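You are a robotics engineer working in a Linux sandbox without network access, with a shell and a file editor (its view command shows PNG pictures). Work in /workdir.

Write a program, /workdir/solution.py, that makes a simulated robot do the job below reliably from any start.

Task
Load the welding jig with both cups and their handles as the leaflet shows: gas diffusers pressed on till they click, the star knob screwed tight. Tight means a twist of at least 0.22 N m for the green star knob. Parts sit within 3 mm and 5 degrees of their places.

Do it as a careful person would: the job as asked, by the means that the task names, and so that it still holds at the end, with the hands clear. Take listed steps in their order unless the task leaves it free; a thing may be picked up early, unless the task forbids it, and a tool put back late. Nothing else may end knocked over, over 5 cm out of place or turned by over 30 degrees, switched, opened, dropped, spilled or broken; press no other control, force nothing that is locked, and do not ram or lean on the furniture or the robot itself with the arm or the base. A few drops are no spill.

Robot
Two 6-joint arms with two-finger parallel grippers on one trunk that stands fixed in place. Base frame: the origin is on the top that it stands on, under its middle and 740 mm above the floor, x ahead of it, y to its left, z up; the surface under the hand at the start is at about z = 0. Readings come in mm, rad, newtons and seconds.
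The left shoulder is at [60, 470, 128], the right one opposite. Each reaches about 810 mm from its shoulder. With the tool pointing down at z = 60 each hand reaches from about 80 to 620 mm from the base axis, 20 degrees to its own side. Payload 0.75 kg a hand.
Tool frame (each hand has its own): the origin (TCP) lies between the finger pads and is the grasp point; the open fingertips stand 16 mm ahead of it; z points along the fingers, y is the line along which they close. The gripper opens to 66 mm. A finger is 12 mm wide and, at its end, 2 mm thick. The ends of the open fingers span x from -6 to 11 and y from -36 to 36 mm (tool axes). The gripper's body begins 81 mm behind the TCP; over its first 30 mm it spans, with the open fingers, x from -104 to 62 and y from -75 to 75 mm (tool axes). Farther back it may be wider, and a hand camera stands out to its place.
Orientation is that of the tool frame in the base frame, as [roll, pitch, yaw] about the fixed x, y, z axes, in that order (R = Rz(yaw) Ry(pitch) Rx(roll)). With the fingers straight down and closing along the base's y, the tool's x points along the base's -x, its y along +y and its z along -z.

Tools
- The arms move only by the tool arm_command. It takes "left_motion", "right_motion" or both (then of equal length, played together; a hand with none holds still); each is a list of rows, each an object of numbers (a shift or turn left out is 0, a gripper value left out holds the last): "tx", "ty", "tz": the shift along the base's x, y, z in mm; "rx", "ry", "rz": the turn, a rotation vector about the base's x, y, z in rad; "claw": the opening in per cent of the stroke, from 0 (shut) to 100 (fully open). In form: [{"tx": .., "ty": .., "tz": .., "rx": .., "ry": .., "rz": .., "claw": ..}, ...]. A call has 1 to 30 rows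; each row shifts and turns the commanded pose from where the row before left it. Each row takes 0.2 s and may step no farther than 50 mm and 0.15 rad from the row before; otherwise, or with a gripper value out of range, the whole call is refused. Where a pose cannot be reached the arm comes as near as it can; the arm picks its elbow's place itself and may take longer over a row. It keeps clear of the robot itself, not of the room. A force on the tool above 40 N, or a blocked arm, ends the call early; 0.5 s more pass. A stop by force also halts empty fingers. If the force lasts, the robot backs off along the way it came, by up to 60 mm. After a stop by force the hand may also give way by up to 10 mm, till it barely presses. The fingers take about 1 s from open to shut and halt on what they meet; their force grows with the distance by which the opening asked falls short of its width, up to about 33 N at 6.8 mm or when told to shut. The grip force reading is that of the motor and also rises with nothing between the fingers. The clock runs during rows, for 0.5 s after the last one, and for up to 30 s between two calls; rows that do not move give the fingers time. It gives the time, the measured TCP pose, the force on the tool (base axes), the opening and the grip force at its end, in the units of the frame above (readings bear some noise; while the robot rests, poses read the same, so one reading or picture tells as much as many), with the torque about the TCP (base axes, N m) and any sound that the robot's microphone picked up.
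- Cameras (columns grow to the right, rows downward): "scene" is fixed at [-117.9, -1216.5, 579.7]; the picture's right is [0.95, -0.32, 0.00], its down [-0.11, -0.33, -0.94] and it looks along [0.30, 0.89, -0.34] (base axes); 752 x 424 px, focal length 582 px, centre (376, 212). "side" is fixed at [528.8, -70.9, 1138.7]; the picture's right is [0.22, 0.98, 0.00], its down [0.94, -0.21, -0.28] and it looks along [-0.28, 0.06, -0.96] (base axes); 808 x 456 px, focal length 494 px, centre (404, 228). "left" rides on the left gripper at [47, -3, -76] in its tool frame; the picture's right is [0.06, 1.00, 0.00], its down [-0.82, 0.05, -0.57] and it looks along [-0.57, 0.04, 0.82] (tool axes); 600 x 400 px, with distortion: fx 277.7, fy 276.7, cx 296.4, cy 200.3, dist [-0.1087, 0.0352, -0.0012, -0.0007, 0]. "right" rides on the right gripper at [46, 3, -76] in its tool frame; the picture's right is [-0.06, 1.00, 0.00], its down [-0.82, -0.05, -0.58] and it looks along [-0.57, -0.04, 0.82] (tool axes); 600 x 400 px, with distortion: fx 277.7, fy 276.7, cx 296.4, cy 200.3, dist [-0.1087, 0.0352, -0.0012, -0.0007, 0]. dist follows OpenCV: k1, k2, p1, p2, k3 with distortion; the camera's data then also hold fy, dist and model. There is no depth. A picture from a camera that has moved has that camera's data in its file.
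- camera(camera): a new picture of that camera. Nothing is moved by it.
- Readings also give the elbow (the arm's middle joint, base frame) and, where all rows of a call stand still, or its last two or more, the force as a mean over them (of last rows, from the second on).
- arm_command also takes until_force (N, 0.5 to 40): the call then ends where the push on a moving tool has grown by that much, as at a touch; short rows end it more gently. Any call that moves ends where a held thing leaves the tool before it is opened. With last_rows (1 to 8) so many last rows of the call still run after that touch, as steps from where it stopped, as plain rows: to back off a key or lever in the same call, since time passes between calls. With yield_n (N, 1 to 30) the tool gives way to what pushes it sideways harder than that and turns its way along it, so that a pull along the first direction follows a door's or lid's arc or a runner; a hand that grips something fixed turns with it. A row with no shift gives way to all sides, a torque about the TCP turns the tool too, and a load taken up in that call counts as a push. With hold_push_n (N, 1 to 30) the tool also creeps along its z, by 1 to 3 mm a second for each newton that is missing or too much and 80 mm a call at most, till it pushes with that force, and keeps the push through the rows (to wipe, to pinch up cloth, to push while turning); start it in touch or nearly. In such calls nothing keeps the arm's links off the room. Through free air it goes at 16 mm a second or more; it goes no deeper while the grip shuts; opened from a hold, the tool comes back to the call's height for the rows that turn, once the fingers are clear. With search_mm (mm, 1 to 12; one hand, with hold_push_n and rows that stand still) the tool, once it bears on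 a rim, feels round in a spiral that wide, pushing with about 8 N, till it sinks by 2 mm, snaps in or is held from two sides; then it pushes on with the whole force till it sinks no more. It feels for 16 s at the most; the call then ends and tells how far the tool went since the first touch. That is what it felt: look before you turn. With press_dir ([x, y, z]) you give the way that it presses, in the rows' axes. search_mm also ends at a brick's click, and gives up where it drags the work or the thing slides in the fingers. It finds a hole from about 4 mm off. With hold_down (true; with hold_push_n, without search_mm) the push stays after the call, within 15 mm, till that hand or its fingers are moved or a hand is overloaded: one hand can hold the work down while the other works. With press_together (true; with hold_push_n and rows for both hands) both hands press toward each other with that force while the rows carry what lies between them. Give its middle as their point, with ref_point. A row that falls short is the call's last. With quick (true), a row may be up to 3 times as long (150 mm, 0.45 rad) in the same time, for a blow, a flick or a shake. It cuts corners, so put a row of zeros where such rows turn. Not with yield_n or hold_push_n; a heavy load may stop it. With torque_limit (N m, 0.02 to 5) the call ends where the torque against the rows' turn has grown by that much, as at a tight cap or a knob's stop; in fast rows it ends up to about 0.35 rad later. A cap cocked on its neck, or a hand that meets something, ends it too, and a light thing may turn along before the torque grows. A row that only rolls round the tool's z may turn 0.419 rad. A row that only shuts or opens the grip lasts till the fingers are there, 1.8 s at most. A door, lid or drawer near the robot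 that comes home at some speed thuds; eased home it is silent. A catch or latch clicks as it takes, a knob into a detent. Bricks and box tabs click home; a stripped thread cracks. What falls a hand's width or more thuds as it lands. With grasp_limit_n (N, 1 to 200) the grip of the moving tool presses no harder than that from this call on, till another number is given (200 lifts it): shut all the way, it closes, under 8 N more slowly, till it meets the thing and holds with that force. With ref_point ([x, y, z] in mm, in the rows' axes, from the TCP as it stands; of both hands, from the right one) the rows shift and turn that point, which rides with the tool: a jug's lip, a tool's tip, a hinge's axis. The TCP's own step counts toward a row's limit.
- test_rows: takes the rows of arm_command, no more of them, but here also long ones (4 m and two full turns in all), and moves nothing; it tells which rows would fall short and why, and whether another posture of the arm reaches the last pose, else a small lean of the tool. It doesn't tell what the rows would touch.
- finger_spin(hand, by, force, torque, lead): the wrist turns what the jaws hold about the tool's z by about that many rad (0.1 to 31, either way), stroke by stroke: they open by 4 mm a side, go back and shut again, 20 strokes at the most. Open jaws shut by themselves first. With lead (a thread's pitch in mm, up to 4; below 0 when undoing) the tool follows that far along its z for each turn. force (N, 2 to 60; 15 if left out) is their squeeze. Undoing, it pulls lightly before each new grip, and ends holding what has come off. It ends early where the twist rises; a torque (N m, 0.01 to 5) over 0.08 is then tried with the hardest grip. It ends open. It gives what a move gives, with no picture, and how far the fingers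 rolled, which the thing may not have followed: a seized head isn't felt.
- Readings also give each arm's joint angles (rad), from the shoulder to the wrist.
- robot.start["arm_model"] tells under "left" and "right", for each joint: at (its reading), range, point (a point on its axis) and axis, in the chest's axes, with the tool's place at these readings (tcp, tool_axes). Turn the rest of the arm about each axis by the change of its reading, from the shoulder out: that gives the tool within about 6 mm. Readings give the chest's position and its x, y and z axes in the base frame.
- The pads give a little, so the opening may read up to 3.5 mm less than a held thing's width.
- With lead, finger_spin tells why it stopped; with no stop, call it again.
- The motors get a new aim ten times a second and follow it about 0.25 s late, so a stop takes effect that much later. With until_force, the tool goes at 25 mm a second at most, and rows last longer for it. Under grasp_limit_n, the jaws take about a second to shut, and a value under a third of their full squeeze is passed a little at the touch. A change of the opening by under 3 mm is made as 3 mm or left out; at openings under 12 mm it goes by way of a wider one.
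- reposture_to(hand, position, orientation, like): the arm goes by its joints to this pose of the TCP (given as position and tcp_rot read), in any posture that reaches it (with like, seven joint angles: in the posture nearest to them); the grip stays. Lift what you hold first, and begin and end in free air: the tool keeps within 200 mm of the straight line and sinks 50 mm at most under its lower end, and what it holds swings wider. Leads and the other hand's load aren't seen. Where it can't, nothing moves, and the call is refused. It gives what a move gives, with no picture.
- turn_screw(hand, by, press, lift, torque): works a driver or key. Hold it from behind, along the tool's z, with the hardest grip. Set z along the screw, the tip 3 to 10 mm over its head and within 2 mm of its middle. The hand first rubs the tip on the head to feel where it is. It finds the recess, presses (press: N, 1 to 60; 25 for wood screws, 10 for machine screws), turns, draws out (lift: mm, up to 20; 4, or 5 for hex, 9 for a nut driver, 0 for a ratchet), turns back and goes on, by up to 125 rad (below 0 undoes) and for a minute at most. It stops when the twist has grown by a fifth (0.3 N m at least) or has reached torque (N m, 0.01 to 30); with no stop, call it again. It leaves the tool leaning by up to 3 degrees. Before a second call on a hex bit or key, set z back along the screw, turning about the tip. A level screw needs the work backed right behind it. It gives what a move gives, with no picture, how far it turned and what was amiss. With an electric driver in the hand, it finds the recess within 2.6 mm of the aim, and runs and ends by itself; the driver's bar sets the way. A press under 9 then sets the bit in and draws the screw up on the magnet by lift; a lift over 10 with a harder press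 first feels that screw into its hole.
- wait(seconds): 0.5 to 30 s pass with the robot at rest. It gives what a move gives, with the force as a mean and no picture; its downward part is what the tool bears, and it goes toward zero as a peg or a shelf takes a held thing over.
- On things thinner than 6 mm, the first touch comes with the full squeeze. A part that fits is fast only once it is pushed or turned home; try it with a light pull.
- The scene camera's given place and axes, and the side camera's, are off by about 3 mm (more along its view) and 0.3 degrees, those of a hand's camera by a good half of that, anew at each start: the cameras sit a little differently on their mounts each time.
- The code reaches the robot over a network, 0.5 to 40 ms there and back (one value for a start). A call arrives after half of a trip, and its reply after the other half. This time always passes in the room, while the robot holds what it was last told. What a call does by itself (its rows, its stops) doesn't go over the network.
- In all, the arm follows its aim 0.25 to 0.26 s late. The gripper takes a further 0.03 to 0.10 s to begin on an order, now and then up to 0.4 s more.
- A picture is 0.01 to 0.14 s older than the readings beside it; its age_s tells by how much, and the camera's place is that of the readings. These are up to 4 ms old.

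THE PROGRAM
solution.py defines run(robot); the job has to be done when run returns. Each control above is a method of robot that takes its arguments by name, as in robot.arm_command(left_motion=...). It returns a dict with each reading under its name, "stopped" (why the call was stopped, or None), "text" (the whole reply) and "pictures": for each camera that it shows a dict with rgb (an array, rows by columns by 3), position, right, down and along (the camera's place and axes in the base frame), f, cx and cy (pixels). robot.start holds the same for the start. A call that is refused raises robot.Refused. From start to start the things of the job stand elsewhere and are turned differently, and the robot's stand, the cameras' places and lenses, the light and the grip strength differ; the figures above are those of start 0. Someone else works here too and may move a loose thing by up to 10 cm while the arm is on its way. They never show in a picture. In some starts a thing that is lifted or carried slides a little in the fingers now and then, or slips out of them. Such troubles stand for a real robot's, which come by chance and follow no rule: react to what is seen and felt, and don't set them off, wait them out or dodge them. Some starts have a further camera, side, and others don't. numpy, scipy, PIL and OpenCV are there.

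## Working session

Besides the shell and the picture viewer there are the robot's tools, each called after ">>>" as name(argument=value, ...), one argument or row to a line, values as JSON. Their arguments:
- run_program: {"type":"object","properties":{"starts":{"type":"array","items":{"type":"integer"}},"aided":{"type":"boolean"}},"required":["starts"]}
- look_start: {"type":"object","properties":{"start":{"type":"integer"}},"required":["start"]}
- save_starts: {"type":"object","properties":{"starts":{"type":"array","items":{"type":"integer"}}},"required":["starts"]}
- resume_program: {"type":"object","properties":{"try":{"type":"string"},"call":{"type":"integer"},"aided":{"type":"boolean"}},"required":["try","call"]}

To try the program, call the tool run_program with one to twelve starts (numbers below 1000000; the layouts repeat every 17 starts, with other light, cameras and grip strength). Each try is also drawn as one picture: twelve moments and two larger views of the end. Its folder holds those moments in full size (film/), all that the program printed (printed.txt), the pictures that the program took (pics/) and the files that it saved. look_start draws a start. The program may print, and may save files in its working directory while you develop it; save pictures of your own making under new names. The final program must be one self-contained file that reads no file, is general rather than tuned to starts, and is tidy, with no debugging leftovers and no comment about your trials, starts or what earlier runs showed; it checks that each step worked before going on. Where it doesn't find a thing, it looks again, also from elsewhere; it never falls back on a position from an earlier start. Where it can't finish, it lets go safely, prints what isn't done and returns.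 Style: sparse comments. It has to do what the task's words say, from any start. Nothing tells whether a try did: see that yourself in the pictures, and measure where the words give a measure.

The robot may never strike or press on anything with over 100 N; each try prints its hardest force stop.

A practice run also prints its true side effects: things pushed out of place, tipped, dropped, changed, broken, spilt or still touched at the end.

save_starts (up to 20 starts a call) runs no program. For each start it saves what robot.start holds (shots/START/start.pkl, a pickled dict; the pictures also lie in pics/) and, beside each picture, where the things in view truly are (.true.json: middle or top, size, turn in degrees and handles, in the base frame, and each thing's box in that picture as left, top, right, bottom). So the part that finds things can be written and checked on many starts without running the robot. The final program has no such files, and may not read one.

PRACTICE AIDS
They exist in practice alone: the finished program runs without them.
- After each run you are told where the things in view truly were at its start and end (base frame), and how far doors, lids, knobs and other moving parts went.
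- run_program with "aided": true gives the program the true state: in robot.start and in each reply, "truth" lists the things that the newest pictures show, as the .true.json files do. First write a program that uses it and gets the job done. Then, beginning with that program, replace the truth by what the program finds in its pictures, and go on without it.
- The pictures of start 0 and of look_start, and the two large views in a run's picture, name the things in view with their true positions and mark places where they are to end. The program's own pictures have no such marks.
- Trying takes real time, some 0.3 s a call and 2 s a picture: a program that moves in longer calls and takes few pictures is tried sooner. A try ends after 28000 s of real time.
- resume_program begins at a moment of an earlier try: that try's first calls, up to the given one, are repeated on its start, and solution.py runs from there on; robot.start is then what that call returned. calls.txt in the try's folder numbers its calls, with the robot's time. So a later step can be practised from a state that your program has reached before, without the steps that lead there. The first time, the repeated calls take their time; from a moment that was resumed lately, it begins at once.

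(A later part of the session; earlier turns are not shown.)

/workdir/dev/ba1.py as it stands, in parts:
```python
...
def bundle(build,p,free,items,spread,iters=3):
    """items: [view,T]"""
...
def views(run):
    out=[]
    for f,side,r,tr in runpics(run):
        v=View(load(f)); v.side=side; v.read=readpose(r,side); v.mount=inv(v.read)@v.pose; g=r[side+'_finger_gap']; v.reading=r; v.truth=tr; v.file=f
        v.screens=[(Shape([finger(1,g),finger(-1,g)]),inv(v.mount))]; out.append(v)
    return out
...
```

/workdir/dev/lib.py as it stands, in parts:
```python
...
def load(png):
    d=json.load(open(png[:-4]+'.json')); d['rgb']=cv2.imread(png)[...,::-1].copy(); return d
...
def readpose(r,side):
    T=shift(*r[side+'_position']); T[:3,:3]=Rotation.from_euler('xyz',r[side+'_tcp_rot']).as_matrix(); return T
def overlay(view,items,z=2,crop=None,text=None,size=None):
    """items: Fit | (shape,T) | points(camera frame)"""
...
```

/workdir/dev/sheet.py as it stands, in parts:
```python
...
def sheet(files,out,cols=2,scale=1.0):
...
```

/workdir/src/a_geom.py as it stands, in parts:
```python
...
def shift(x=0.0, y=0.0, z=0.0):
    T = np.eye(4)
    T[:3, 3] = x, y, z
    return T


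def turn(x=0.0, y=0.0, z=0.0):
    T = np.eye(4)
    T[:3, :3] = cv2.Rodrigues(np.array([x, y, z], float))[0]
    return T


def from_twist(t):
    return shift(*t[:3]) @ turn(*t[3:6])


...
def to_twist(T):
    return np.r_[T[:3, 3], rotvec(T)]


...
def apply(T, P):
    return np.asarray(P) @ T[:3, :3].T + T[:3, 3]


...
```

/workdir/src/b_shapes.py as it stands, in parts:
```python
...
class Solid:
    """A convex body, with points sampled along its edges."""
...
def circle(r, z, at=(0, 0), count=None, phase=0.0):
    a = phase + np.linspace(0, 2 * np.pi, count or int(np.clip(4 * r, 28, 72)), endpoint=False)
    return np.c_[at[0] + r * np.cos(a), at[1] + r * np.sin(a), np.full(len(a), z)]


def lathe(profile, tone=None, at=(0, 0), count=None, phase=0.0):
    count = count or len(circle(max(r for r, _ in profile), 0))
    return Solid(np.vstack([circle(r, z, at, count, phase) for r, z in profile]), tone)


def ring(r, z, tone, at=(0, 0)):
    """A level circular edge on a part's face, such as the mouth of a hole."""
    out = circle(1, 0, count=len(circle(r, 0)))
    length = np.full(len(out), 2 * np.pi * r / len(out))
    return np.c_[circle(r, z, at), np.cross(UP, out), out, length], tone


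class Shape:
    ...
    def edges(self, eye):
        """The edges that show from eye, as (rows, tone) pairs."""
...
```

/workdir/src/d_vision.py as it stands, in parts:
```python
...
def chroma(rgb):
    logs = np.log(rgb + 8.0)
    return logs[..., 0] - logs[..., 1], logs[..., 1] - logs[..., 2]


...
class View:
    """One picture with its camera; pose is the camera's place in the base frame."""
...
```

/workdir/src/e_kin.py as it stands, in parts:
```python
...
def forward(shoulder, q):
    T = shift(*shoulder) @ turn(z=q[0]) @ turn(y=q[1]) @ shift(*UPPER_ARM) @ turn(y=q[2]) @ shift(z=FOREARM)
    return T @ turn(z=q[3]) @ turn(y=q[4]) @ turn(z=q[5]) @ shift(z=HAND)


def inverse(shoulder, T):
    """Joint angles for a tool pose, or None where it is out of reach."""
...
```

View /tmp/a.png

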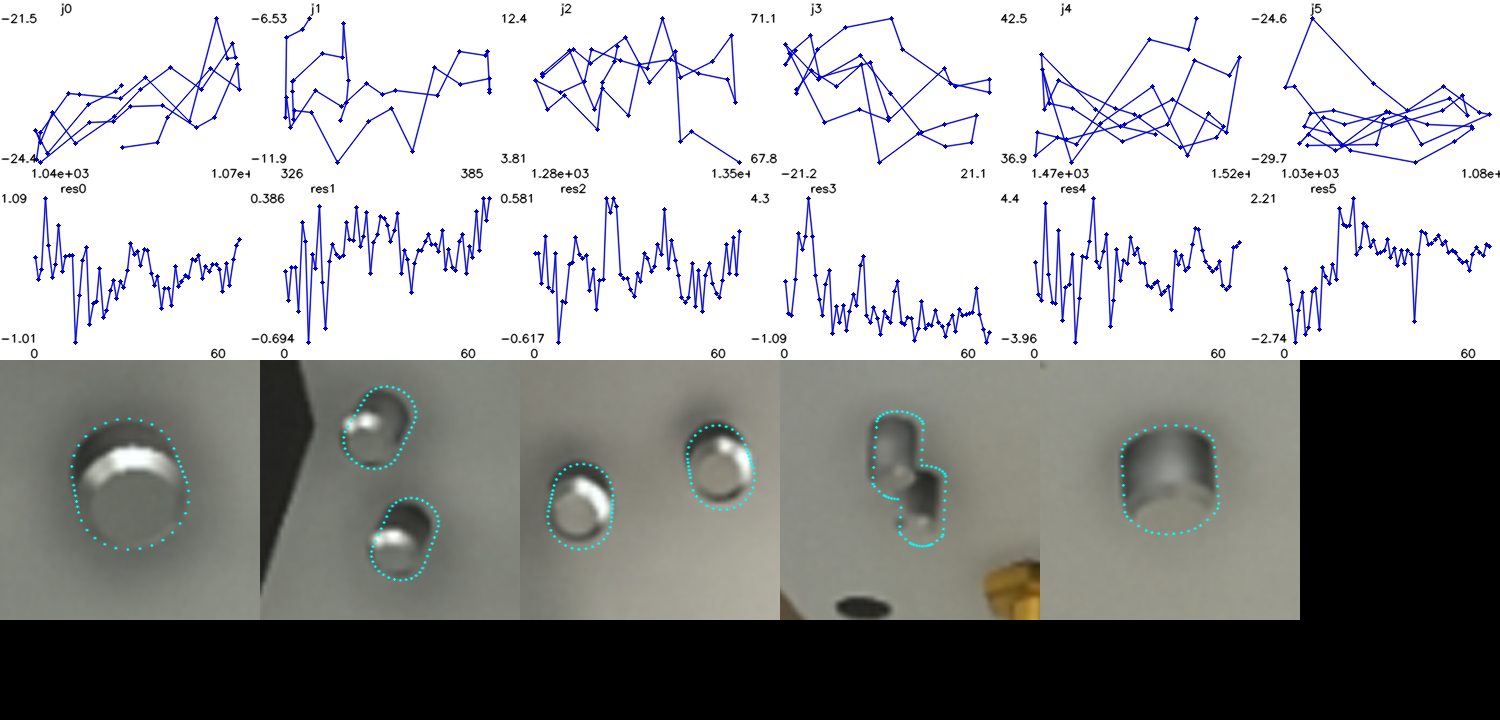

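```bash
cd /workdir; export OMP_NUM_THREADS=1 OPENBLAS_NUM_THREADS=1; cat > dev/ba5.py <<'E'
from ba1 import *
S=np.array([60,-470,128.]); x=np.array([-23.01,-13.04,11.17,69.36,39.26,-27.54,2.67,-2.24,-1.18,1.23,3.35,2.3,0.04,0.43])
def campose(v):
    q=inverse(S,v.read); g1=np.sin(q[1]+.196); g2=np.sin(q[1]+q[2])
    return shift(z=-1.3)@forward(S,q+x[:6]/1000+np.array([0,x[6]*(g1+.6*g2),x[7]*g2,0,0,0])/1000)@v.mount@from_twist(x[8:14]*[1,1,1,.001,.001,.001])
V5=views('runs/005_start0')[16:34]; V7=views('runs/007_start0')
def nest(p): return Shape([lathe([(29,0),(29,18)],'copper')],[ring(p['hr'],p['fz'],'dark')]) 
def cup(p): return Shape([lathe([(25,0),(25,62)])],[ring(p['r'],62,'ridge')])
def disc(p): return Shape([lathe([(p['sr']-1.5,0),(p['sr'],1.5),(p['sr'],p['z0'])],'red'),lathe([(25,p['z0']),(25,p['z1'])],'red'),lathe([(p['r'],p['z1']),(p['r'],30.5),(p['r']-1.5,32)],'red')])
def knob(p):
    L=[Solid(apply(turn(z=k*2*np.pi/7),[(r,s*w,z) for r,w in((p['r']-1,p['w0']),(p['R'],p['w1'])) for s in(-1,1) for z in(p['z'],24)]),'green') for k in range(7)]
    return Shape([lathe([(8,0),(8,p['z'])]),lathe([(p['r'],p['z']),(p['r'],24)],'green')]+L,[ring(p['hr'],24,'dark')])
def diff(p): return Shape([lathe([(9,0),(9,p['z0'])],'brass'),lathe([(p['r'],p['z0']),(p['r'],53-p['c']),(p['r']-p['c'],53)],'brass')])
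def block(p):
    S=[box((-15,15),(-13,13),(0,p['f']),'blue')]
    for s in(-1,1): S.append(Solid([(x,s*y,z) for x in(-15,15) for y,z in((13,p['f']),(p['w'],p['f']),(p['w'],45-p['cz']),(p['w']+p['cy'],45),(13,45))],'blue'))
    S.append(Solid([(x,y,z) for y in(-p['w'],p['w']) for x,z in((15,p['f']),(p['b'],p['f']),(p['b'],45-p['cz']),(p['b']+p['cy'],45),(15,45))],'blue'))
    return Shape(S)
def handle(p):
    a=np.linspace(0,np.pi/2,5); R=p['R']; t=p['t']
    path=[((-13.5,19),(0,1))]+[((13.5-R+R*np.sin(b),19-R+R*np.cos(b)),(np.sin(b),np.cos(b))) for b in a]
    path+=[((c[0],-c[1]),(n[0],-n[1])) for c,n in path[::-1]]
    return Shape([Solid([(c[0]-d*n[0],c[1]-d*n[1],z) for c,n in pr for d in(0,t) for z in(0,12)],'grey') for pr in zip(path,path[1:])])
def start(v,name,sh,sym=None):
    C=campose(v); c=[t for t in v.truth if t['name']==name]; t=min(c,key=lambda t:norm(np.array(t['centre'])-C[:3,3]))
    T=inv(C)@shift(*t['centre'][:2],0)@turn(z=np.radians(t['yaw']))
    return [v,max((Fit(v,sh,T@turn(z=a),[5,5,.3,.002,.002,.1]) for a in (sym or [0])),key=lambda f:f.support).pose,0]
def alledges(sh,T): return apply(T,np.vstack([s.edges[(s.edges[:,6:9]*s.edges[:,9:12]).sum(1)<.95,:3] for s in sh.solids]))
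if __name__=='__main__':
  ims=[]
  for name,build,p,vs,sym in [('red pressure disc',disc,dict(sr=23,z0=6,z1=16,r=6),V5[9:12]+V7[13:16],None),
    ('green star knob',knob,dict(r=16,R=20,w0=4,w1=2.5,z=10,hr=4),[V5[7],V5[8],V7[0],V7[10],V7[11]],[0,.3,.6]),
    ('gas diffuser',diff,dict(z0=22,r=8,c=2),[V7[9]],None),
    ('blue handle block',block,dict(f=22,w=7,cz=3,cy=3,b=9),V5[12:15]+V7[16:18]+[V7[13]],None),
    ('small cup handle',handle,dict(R=8,t=2.5),V5[6:9]+[V7[15]],None),
    ('small steel cup',cup,dict(r=24.4),V5[15:18],None)]:
    items=[start(v,name,build(p),sym) for v in vs]
    F=bundle(build,p,list(p),items,[3,3,.5,.003,.003,.05],4)
    print([(to_twist(campose(v)@f.pose)*[1,1,1,57.3,57.3,57.3]).round(1)[[0,1,2,5]].tolist() for v,f in zip(vs,F)])
    sel={'blue handle block':(0,1,3,5),'small cup handle':(0,1,3),'gas diffuser':(0,),'small steel cup':(1,)}.get(name,(-2,-1))
    for i in sel: ims.append(overlay(vs[i],[alledges(build(p),F[i].pose)] if 'block' in name else [F[i]],crop='auto',size=290))
  sh=Shape([lathe([(29,0),(29,18)],'copper')])
  for v in V7[12:14]:
    T=start(v,'copper nest',sh)[1]; ims.append(overlay(v,[(sh,T),apply(T,np.vstack([circle(6.5,10),circle(25.5,10),circle(27,18)]))],crop='auto',size=290))
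  sheet(ims,'/tmp/a.png',5)
E
time python3 dev/ba5.py
```

```text
{'sr': (21.06, 0.61), 'z0': (5.69, 0.57), 'z1': (16.01, 0.26), 'r': (6.96, 0.32)} support [1.   1.   0.94 0.3  0.97 0.98]
[[487.8, -351.7, 0.4, 99.0], [487.6, -351.7, 0.1, 98.8], [487.1, -351.9, -0.1, 99.2], [494.0, -357.0, -0.0, 99.0], [487.5, -351.7, 0.1, 99.5], [488.7, -351.1, 0.0, 99.4]]
{'r': (16.53, 0.11), 'R': (20.92, 0.1), 'w0': (5.0, 0.15), 'w1': (2.66, 0.12), 'z': (9.91, 0.23), 'hr': (4.23, 0.08)} support [0.99 0.99 1.   1.   0.96]
[[408.4, -239.4, 0.2, 179.0], [408.0, -239.6, 0.2, 178.8], [429.3, -173.9, -0.1, 176.7], [429.5, -173.5, 0.1, 176.7], [428.6, -174.8, -0.2, 176.7]]
{'z0': (22.0, 7.07), 'r': (8.0, 7.07), 'c': (2.0, 7.07)} support [0.23]
[[168.9, -287.4, 0.0, -10.0]]
{'f': (24.96, 0.78), 'w': (6.65, 0.25), 'cz': (1.51, 1.24), 'cy': (1.23, 0.76), 'b': (9.0, 7.07)} support [0.91 0.98 0.9  0.98 0.99 0.59]
[[347.0, -354.1, 0.2, -50.8], [346.7, -353.7, -0.0, -50.9], [346.6, -354.2, 0.0, -50.6], [346.6, -354.1, -0.1, -50.7], [348.2, -354.1, -0.4, -51.0], [349.4, -359.4, -0.0, -49.4]]
{'R': (7.73, 0.22), 't': (2.07, 0.06)} support [0.99 0.99 0.94 0.87]
[[452.3, -283.5, 0.6, -111.4], [451.8, -283.7, 0.5, -111.3], [451.4, -284.0, 0.4, -111.3], [452.8, -283.7, 0.0, -110.5]]
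{'r': (24.6, 0.07)} support [0.87 0.92 0.9 ]
[[278.0, -364.8, 0.4, 104.0], [277.6, -364.9, 0.2, 104.0], [277.4, -365.5, 0.2, 104.0]]
real	0m6.271s
user	0m6.093s
sys	0m0.131s
```

View /tmp/a.png

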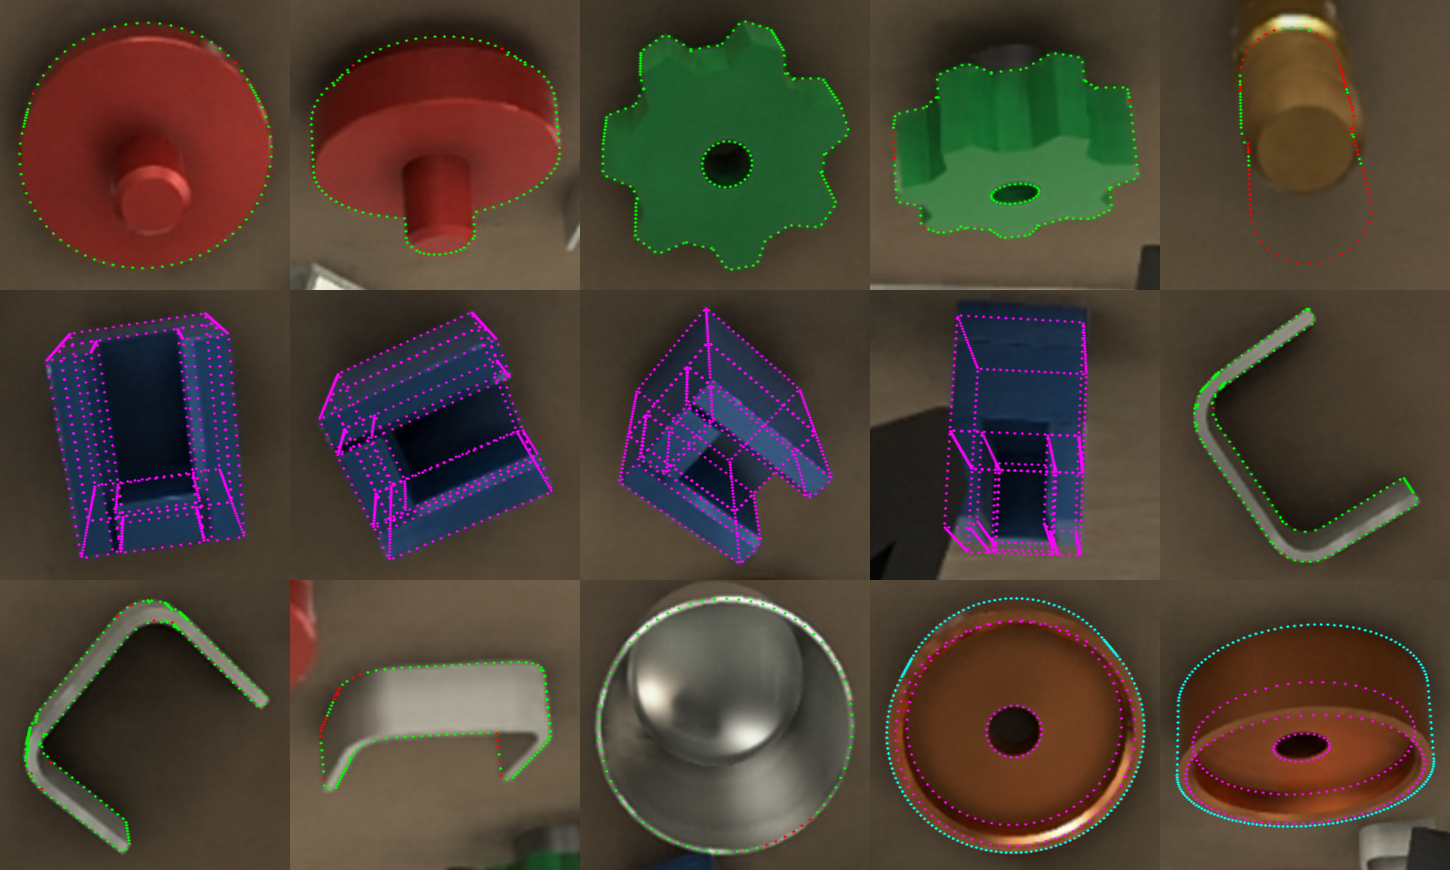

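```bash
cd /workdir; export OMP_NUM_THREADS=1 OPENBLAS_NUM_THREADS=1; sed -i 's/return shift(z=-1.3)@forward/return shift(9.8,-2.7,-1.5)@forward/' dev/ba5.py; cat > dev/ba6.py <<'E'
from ba5 import *
ims=[]
p=dict(f=22,w=6.6,cz=4,cy=2.5,b=7.5)
for v in (V5[12],V5[13],V7[16],V7[13]):
    T=start(v,'blue handle block',block(p))[1]; v.rgb=v.rgb*1.8
    f,w,cz,cy,b=p.values()
    K=np.array([(x,s*y,z) for s in(-1,1) for x,y,z in[(-15,w,f),(b,w,f),(-15,w,45-cz),(-15,w+cy,45),(15,w+cy,45),(b,w,45-cz),(b+cy,w,45),(-15,13,45),(15,13,45),(-15,13,0)]],float)
    ims.append(overlay(v,[apply(T,K)],crop='auto',size=300))
p=dict(z0=22,r=8,c=2); v=V7[9]; it=[start(v,'gas diffuser',diff(p))]; F=bundle(diff,p,list(p),it,[3,3,.5,.003,.003,.05],4); ims.append(overlay(v,[F[0],apply(F[0].pose,circle(9,20))],crop='auto',size=300))
v=View(load('runs/004_start2/pics/009_right.png'))
a=cv2.imread('runs/004_start2/pics/007_right.png')[::-1,::-1]
K=np.array([[277.7,0,599-295.9],[0,276.7,399-199.8],[0,0,1]]); a=cv2.undistort(a,K,np.array([-.1087,.0352,0,0]))
g=(cv2.GaussianBlur(a,(0,0),.7)[...,2]<125).astype('u1'); g[:270]=0; g[:,:175]=0; g[:,385:]=0; g=cv2.morphologyEx(g,cv2.MORPH_OPEN,np.ones((3,3)))
c=cv2.approxPolyDP(cv2.convexHull(max(cv2.findContours(g,0,1)[0],key=cv2.contourArea)),8,True)[:,0].astype('f'); c=np.roll(c,-c.sum(1).argmin(),0); print(c)
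top=cv2.warpPerspective(a,cv2.getPerspectiveTransform(c,np.float32([[0,0],[870,0],[870,390],[0,390]])),(870,390),flags=cv2.INTER_CUBIC)[0:300]
for y in(90,112,120,60,100):
    for s in(-1,1): cv2.line(top,(435+3*s*y,240),(435+3*s*y,290),(0,255,255),1)
b=cv2.resize(cv2.imread('runs/004_start2/pics/018_left.png')[::-1,::-1][150:250,190:390],None,fx=3,fy=3,interpolation=cv2.INTER_CUBIC)
row3=[]
for i in (22,23,27):
    row3.append(cv2.resize(np.clip(V7[i].rgb[170:330,200:400,::-1]*2,0,255).astype('u1'),None,fx=2.5,fy=2.5,interpolation=cv2.INTER_CUBIC))
cv2.imwrite('/tmp/a.png',np.vstack([np.hstack(ims),np.hstack([top,b,np.zeros((300,30,3),'u1')]),np.hstack(row3)]))
E
python3 dev/ba6.py
```

```text
{'z0': (25.83, 3.84), 'r': (7.91, 0.27), 'c': (3.21, 1.43)} support [0.92]
[[183. 339.]
 [218. 304.]
 [369. 295.]
 [373. 378.]
 [185. 391.]]Traceback (most recent call last):
  File "/workdir/dev/ba6.py", line 15, in <module>
    top=cv2.warpPerspective(a,cv2.getPerspectiveTransform(c,np.float32([[0,0],[870,0],[870,390],[0,390]])),(870,390),flags=cv2.INTER_CUBIC)[0:300]
                              ~~~~~~~~~~~~~~~~~~~~~~~~~~~^^^^^^^^^^^^^^^^^^^^^^^^^^^^^^^^^^^^^^^^^^^^^^^^^
cv2.error: OpenCV(4.12.0) /io/opencv/modules/imgproc/src/imgwarp.cpp:3565: error: (-215:Assertion failed) src.checkVector(2, CV_32F) == 4 && dst.checkVector(2, CV_32F) == 4 in function 'getPerspectiveTransform'
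```

View /tmp/a.png

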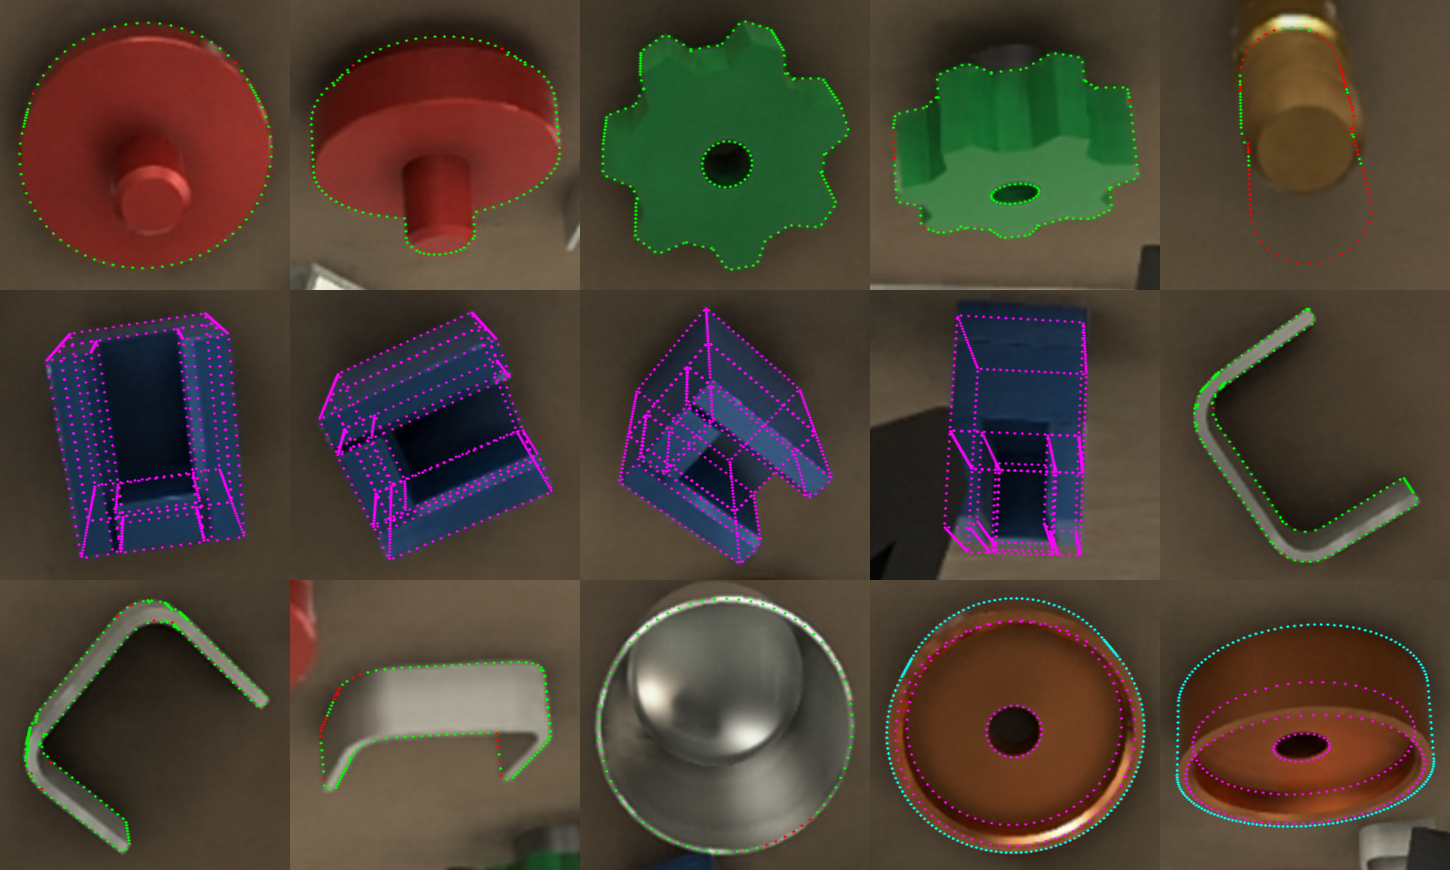

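```bash
cd /workdir; export OMP_NUM_THREADS=1 OPENBLAS_NUM_THREADS=1; sed -i 's/; print(c)$/; c=np.float32([[181.7,306.2],[369,295],[373,378],[185,391]])/' dev/ba6.py; python3 dev/ba6.py && mv /tmp/a.png /tmp/d.png
```

```text
{'z0': (25.83, 3.84), 'r': (7.91, 0.27), 'c': (3.21, 1.43)} support [0.92]
```

View /tmp/d.png

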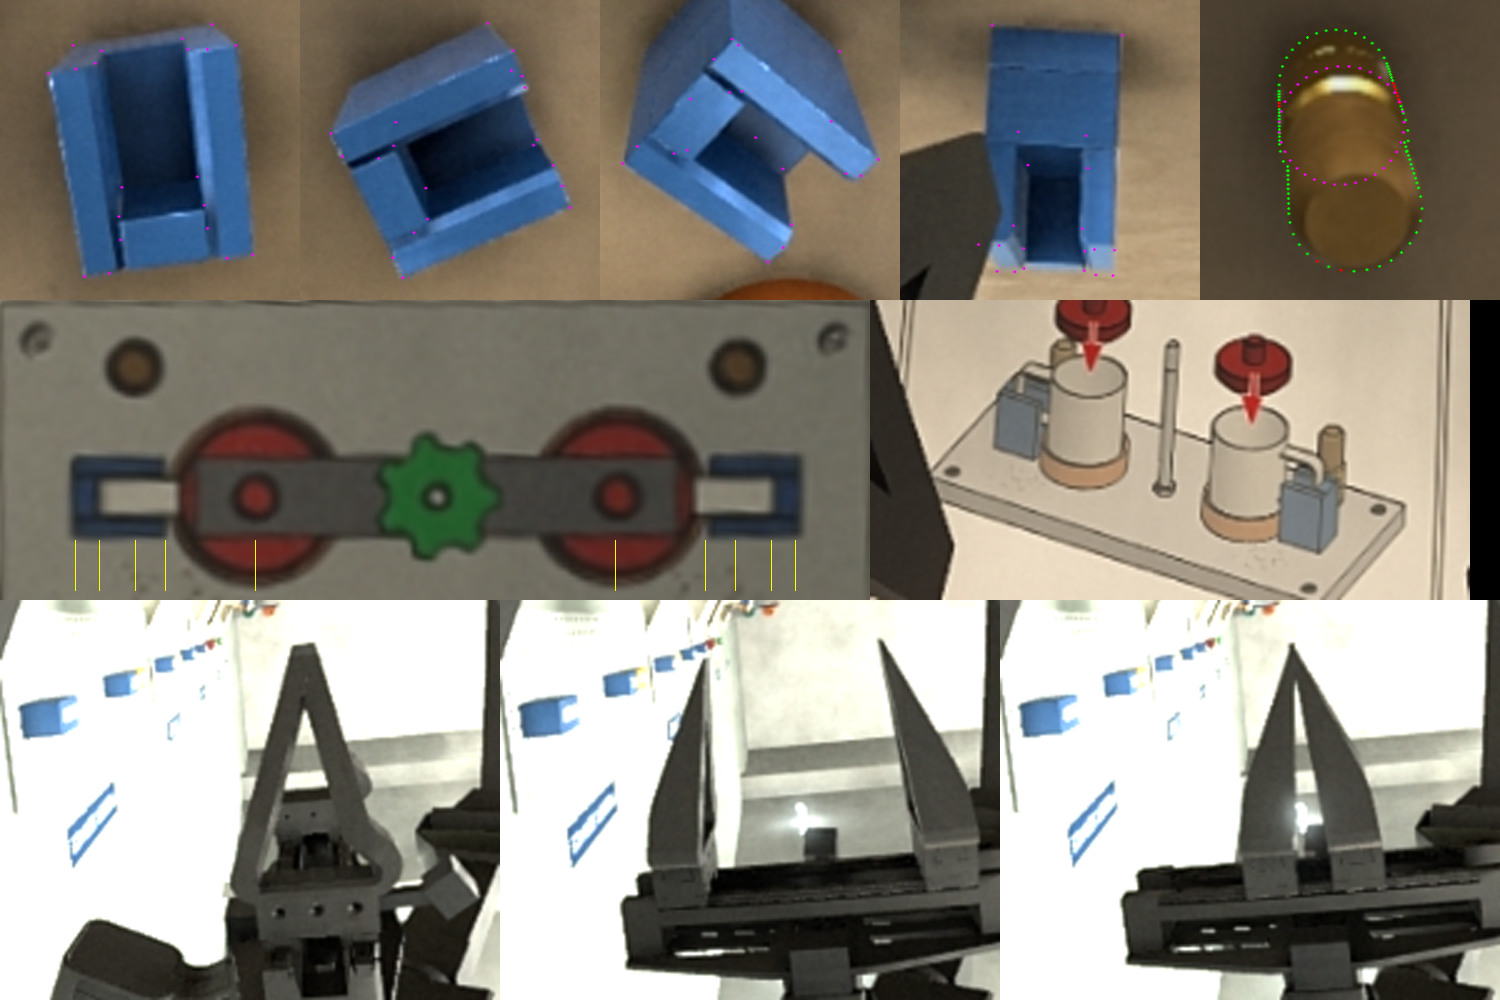

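```bash
cd /workdir; export OMP_NUM_THREADS=1 OPENBLAS_NUM_THREADS=1; cat > dev/ba7.py <<'E'
from ba5 import *
def fingers(p,g=66):
    return Shape([Solid([(x*w,s*(g/2+t),z) for z,w,ts in((16,p['w0'],(p['i0'],p['t0'])),(-14,p['w1'],(p['i1'],p['t1']))) for x in(-1,1) for t in ts],'dark') for s in(-1,1)]+
      [Solid([(x*w,s*(g/2+t),z) for z,w,ts in((-12,p['w1']+.2,(p['i1']-.6,p['t1']+.2)),(-40,24,(1,24)),(-80,30,(3,26))) for x in(-1,1) for t in ts]) for s in(-1,1)])
items=[];vs=[]
for s in range(17):
    d=pickle.load(open(f'shots/{s}/start.pkl','rb')); row=[]
    for side in('left','right'):
        v=View(d['pictures'][side]); v.mount=inv(readpose(d,side))@v.pose; items.append([v,inv(v.mount),0])
        im=cv2.GaussianBlur(v.rgb[:130],(0,0),2).reshape(-1,3); a,b=chroma(im); m=(a+b>.25)&(a+b<.8); g=(a+b<.2)&(im.mean(1)>100)
        row+=[np.median(a[m]),np.median(b[m]),np.median(im[m].mean(1)),(v.rgb[:130]-cv2.GaussianBlur(v.rgb[:130],(0,0),2)).reshape(-1,3)[m].__abs__().mean(),np.median(a[g]) if g.sum()>2000 else np.nan,np.median(b[g]) if g.sum()>2000 else np.nan]
    print(s,np.array(row))
p=dict(w0=5,i0=0,t0=1.5,w1=13,i1=1.4,t1=12)
F=bundle(fingers,p,list(p),items,[1.5,1.5,2,.002,.002,.002],6)
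E=np.array([to_twist(inv(i[0].mount)@inv(f.pose)) for i,f in zip(items,F)])[:,:3]; print(E[0::2].mean(0),E[0::2].std(0),E[1::2].mean(0),E[1::2].std(0))
E=np.array([inv(f.pose)[:3,3] for f in F]); print(E[0::2].mean(0),E[0::2].std(0),E[1::2].mean(0),E[1::2].std(0))
for v in V5[:3]+V7[9:11]: print(to_twist(inv(v.mount)@inv(Fit(v,fingers(p),inv(v.mount),[1.5,1.5,2,.002,.002,.002]).pose))[:3],end=' ')
v=V7[19]; T=Fit(v,fingers(p),inv(v.mount),[1.5,1.5,2,.002,.002,.002]).pose; v=V7[26]; v.screens=[]; print(v.reading['left_finger_gap'])
sheet([overlay(items[3][0],[F[3]],2,(110,110,490,260)),overlay(v,[(fingers(p,v.reading['left_finger_gap']),T)],2,(110,110,490,260))],'/tmp/d.png',2)
E
python3 dev/ba7.py
```

```text
0 [ 0.18  0.23 85.95  2.41  0.02  0.06  0.15  0.24 77.82  0.89 -0.01  0.07]
1 [  0.19   0.25 118.33   1.75    nan    nan   0.2    0.24  97.11   1.64   0.03   0.05]
2 [ 0.2   0.26 69.63  1.07  0.04  0.07  0.16  0.23 68.59  1.46  0.01  0.05]
3 [ 0.22  0.21 93.58  2.55  0.06  0.04  0.16  0.18 78.06  1.04  0.01  0.01]
4 [ 0.15  0.18 82.45  1.23 -0.01  0.01  0.19  0.21 90.1   1.98   nan   nan]
5 [ 0.19  0.22 90.75  1.36  0.03  0.04  0.17  0.19 81.4   1.46  0.03  0.03]
6 [ 0.18  0.2  80.47  1.09  0.02  0.02  0.18  0.2  69.38  0.97  0.02  0.04]
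7 [  0.21   0.27  90.31   1.34   0.     0.05   0.22   0.28 103.81   1.96   0.04   0.08]
8 [  0.21   0.24  83.96   1.28   0.04   0.06   0.13   0.2  112.88   1.17  -0.02   0.03]
9 [ 0.18  0.24 87.11  2.13  0.01  0.06  0.19  0.25 86.56  1.46  0.02  0.07]
10 [ 0.16  0.2  97.66  1.3   0.    0.03  0.17  0.2  77.72  1.54  0.01  0.04]
11 [ 0.21  0.21 91.95  1.13  0.04  0.02  0.23  0.24 81.31  2.47  0.08  0.08]
12 [  0.16   0.2   84.79   1.43   0.     0.03   0.16   0.2  100.72   1.05   0.03   0.06]
13 [ 0.15  0.22 79.22  1.98 -0.02  0.04  0.15  0.19 81.54  2.05  0.    0.03]
14 [  0.18   0.18  84.74   1.47   0.02  -0.01   0.21   0.18 108.15   1.5     nan    nan]
15 [ 0.12  0.17 87.8   2.07 -0.02  0.01  0.1   0.17 58.26  1.51 -0.03  0.03]
16 [ 0.18  0.21 78.84  1.34  0.03  0.03  0.15  0.18 82.66  2.    0.04  0.03]
{'w0': (5.1, 0.06), 'i0': (0.99, 0.11), 't0': (3.44, 0.36), 'w1': (12.81, 0.57), 'i1': (2.44, 0.32), 't1': (10.21, 2.21)} support [0.79 0.36 0.83 0.81 0.82 0.81 0.86 0.89 0.88 0.85 0.91 0.77 0.84 0.75 0.82 1.   0.77 0.53 0.89 0.88 0.77 0.54 0.79 0.55 0.89 1.   0.37 0.51 0.94 0.91 0.31 0.91 0.94 0.88]
[-0.11  2.1  -0.09] [1.2  0.91 1.75] [-0.07  2.67 -0.24] [0.91 0.7  2.02]
[ 44.86  -2.81 -78.58] [1.1  1.12 1.63] [ 44.54   2.58 -77.66] [0.87 0.78 1.87]
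[ 0.  0. -0.] [-0. -0.  0.] [0. 0. 0.] [ 0.  0. -0.] [-0.  0.  0.] 0.0
```

View /tmp/d.png

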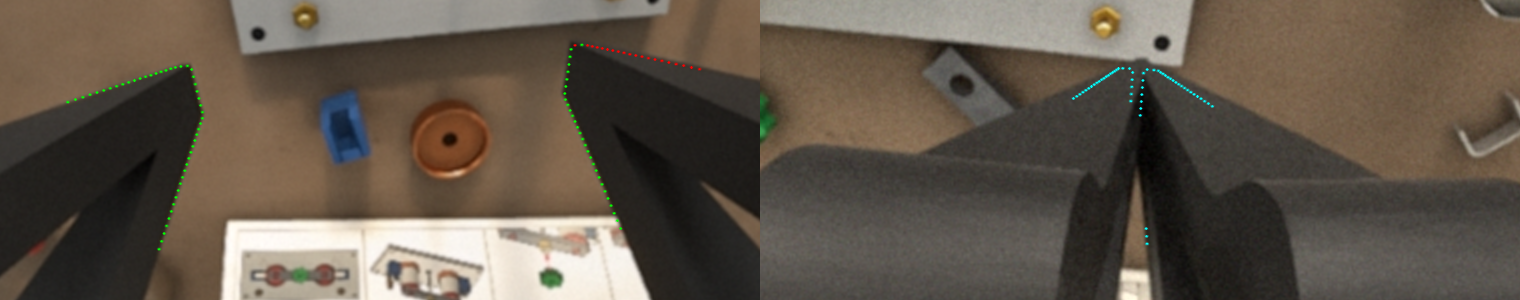

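```bash
cd /workdir; export OMP_NUM_THREADS=1 OPENBLAS_NUM_THREADS=1; python3 - <<'E'
s=open('dev/ba7.py').read()
s=s.replace("(x*w,s*(g/2+t),z)","(3.4+x*w+(16-z)*p['k'],s*(g/2+t),z+p['dz'])").replace("'dark'","'any'").replace("p=dict(w0=5,","p=dict(k=0,dz=0,w0=5,").replace("    print(s,np.array(row))\n","")
s=s.replace("for v in V5[:3]+V7[9:11]:","for v in V5+V7: v.screens=[]\nfor v in V5[:3]+V7[9:11]:")
open('dev/ba7.py','w').write(s)
E
python3 dev/ba7.py
```

```text
{'k': (0.0, 0.03), 'dz': (-0.42, 0.65), 'w0': (4.96, 0.06), 'i0': (0.07, 0.2), 't0': (2.22, 0.33), 'w1': (12.22, 0.36), 'i1': (1.22, 0.27), 't1': (10.53, 1.41)} support [0.98 0.99 0.99 0.95 0.96 1.   1.   0.99 0.98 0.99 0.99 1.   0.98 0.98 0.99 1.   0.99 1.   1.   1.   0.96 1.   0.95 0.97 1.   1.   0.99 0.98 0.99 0.98 0.97 0.97 1.   0.99]
[-0.07 -0.51  0.42] [1.05 0.85 1.81] [-0.35  0.6  -0.4 ] [0.86 0.96 1.89]
[ 46.7   -2.87 -76.66] [1.38 1.   1.39] [ 46.35   2.41 -76.6 ] [1.12 0.79 1.62]
[-1.3   0.79  3.21] [-1.39  1.51  3.49] [-2.13  1.3   3.2 ] [-0.53  0.99  3.25] [-1.02  1.33  3.35] 0.0
```

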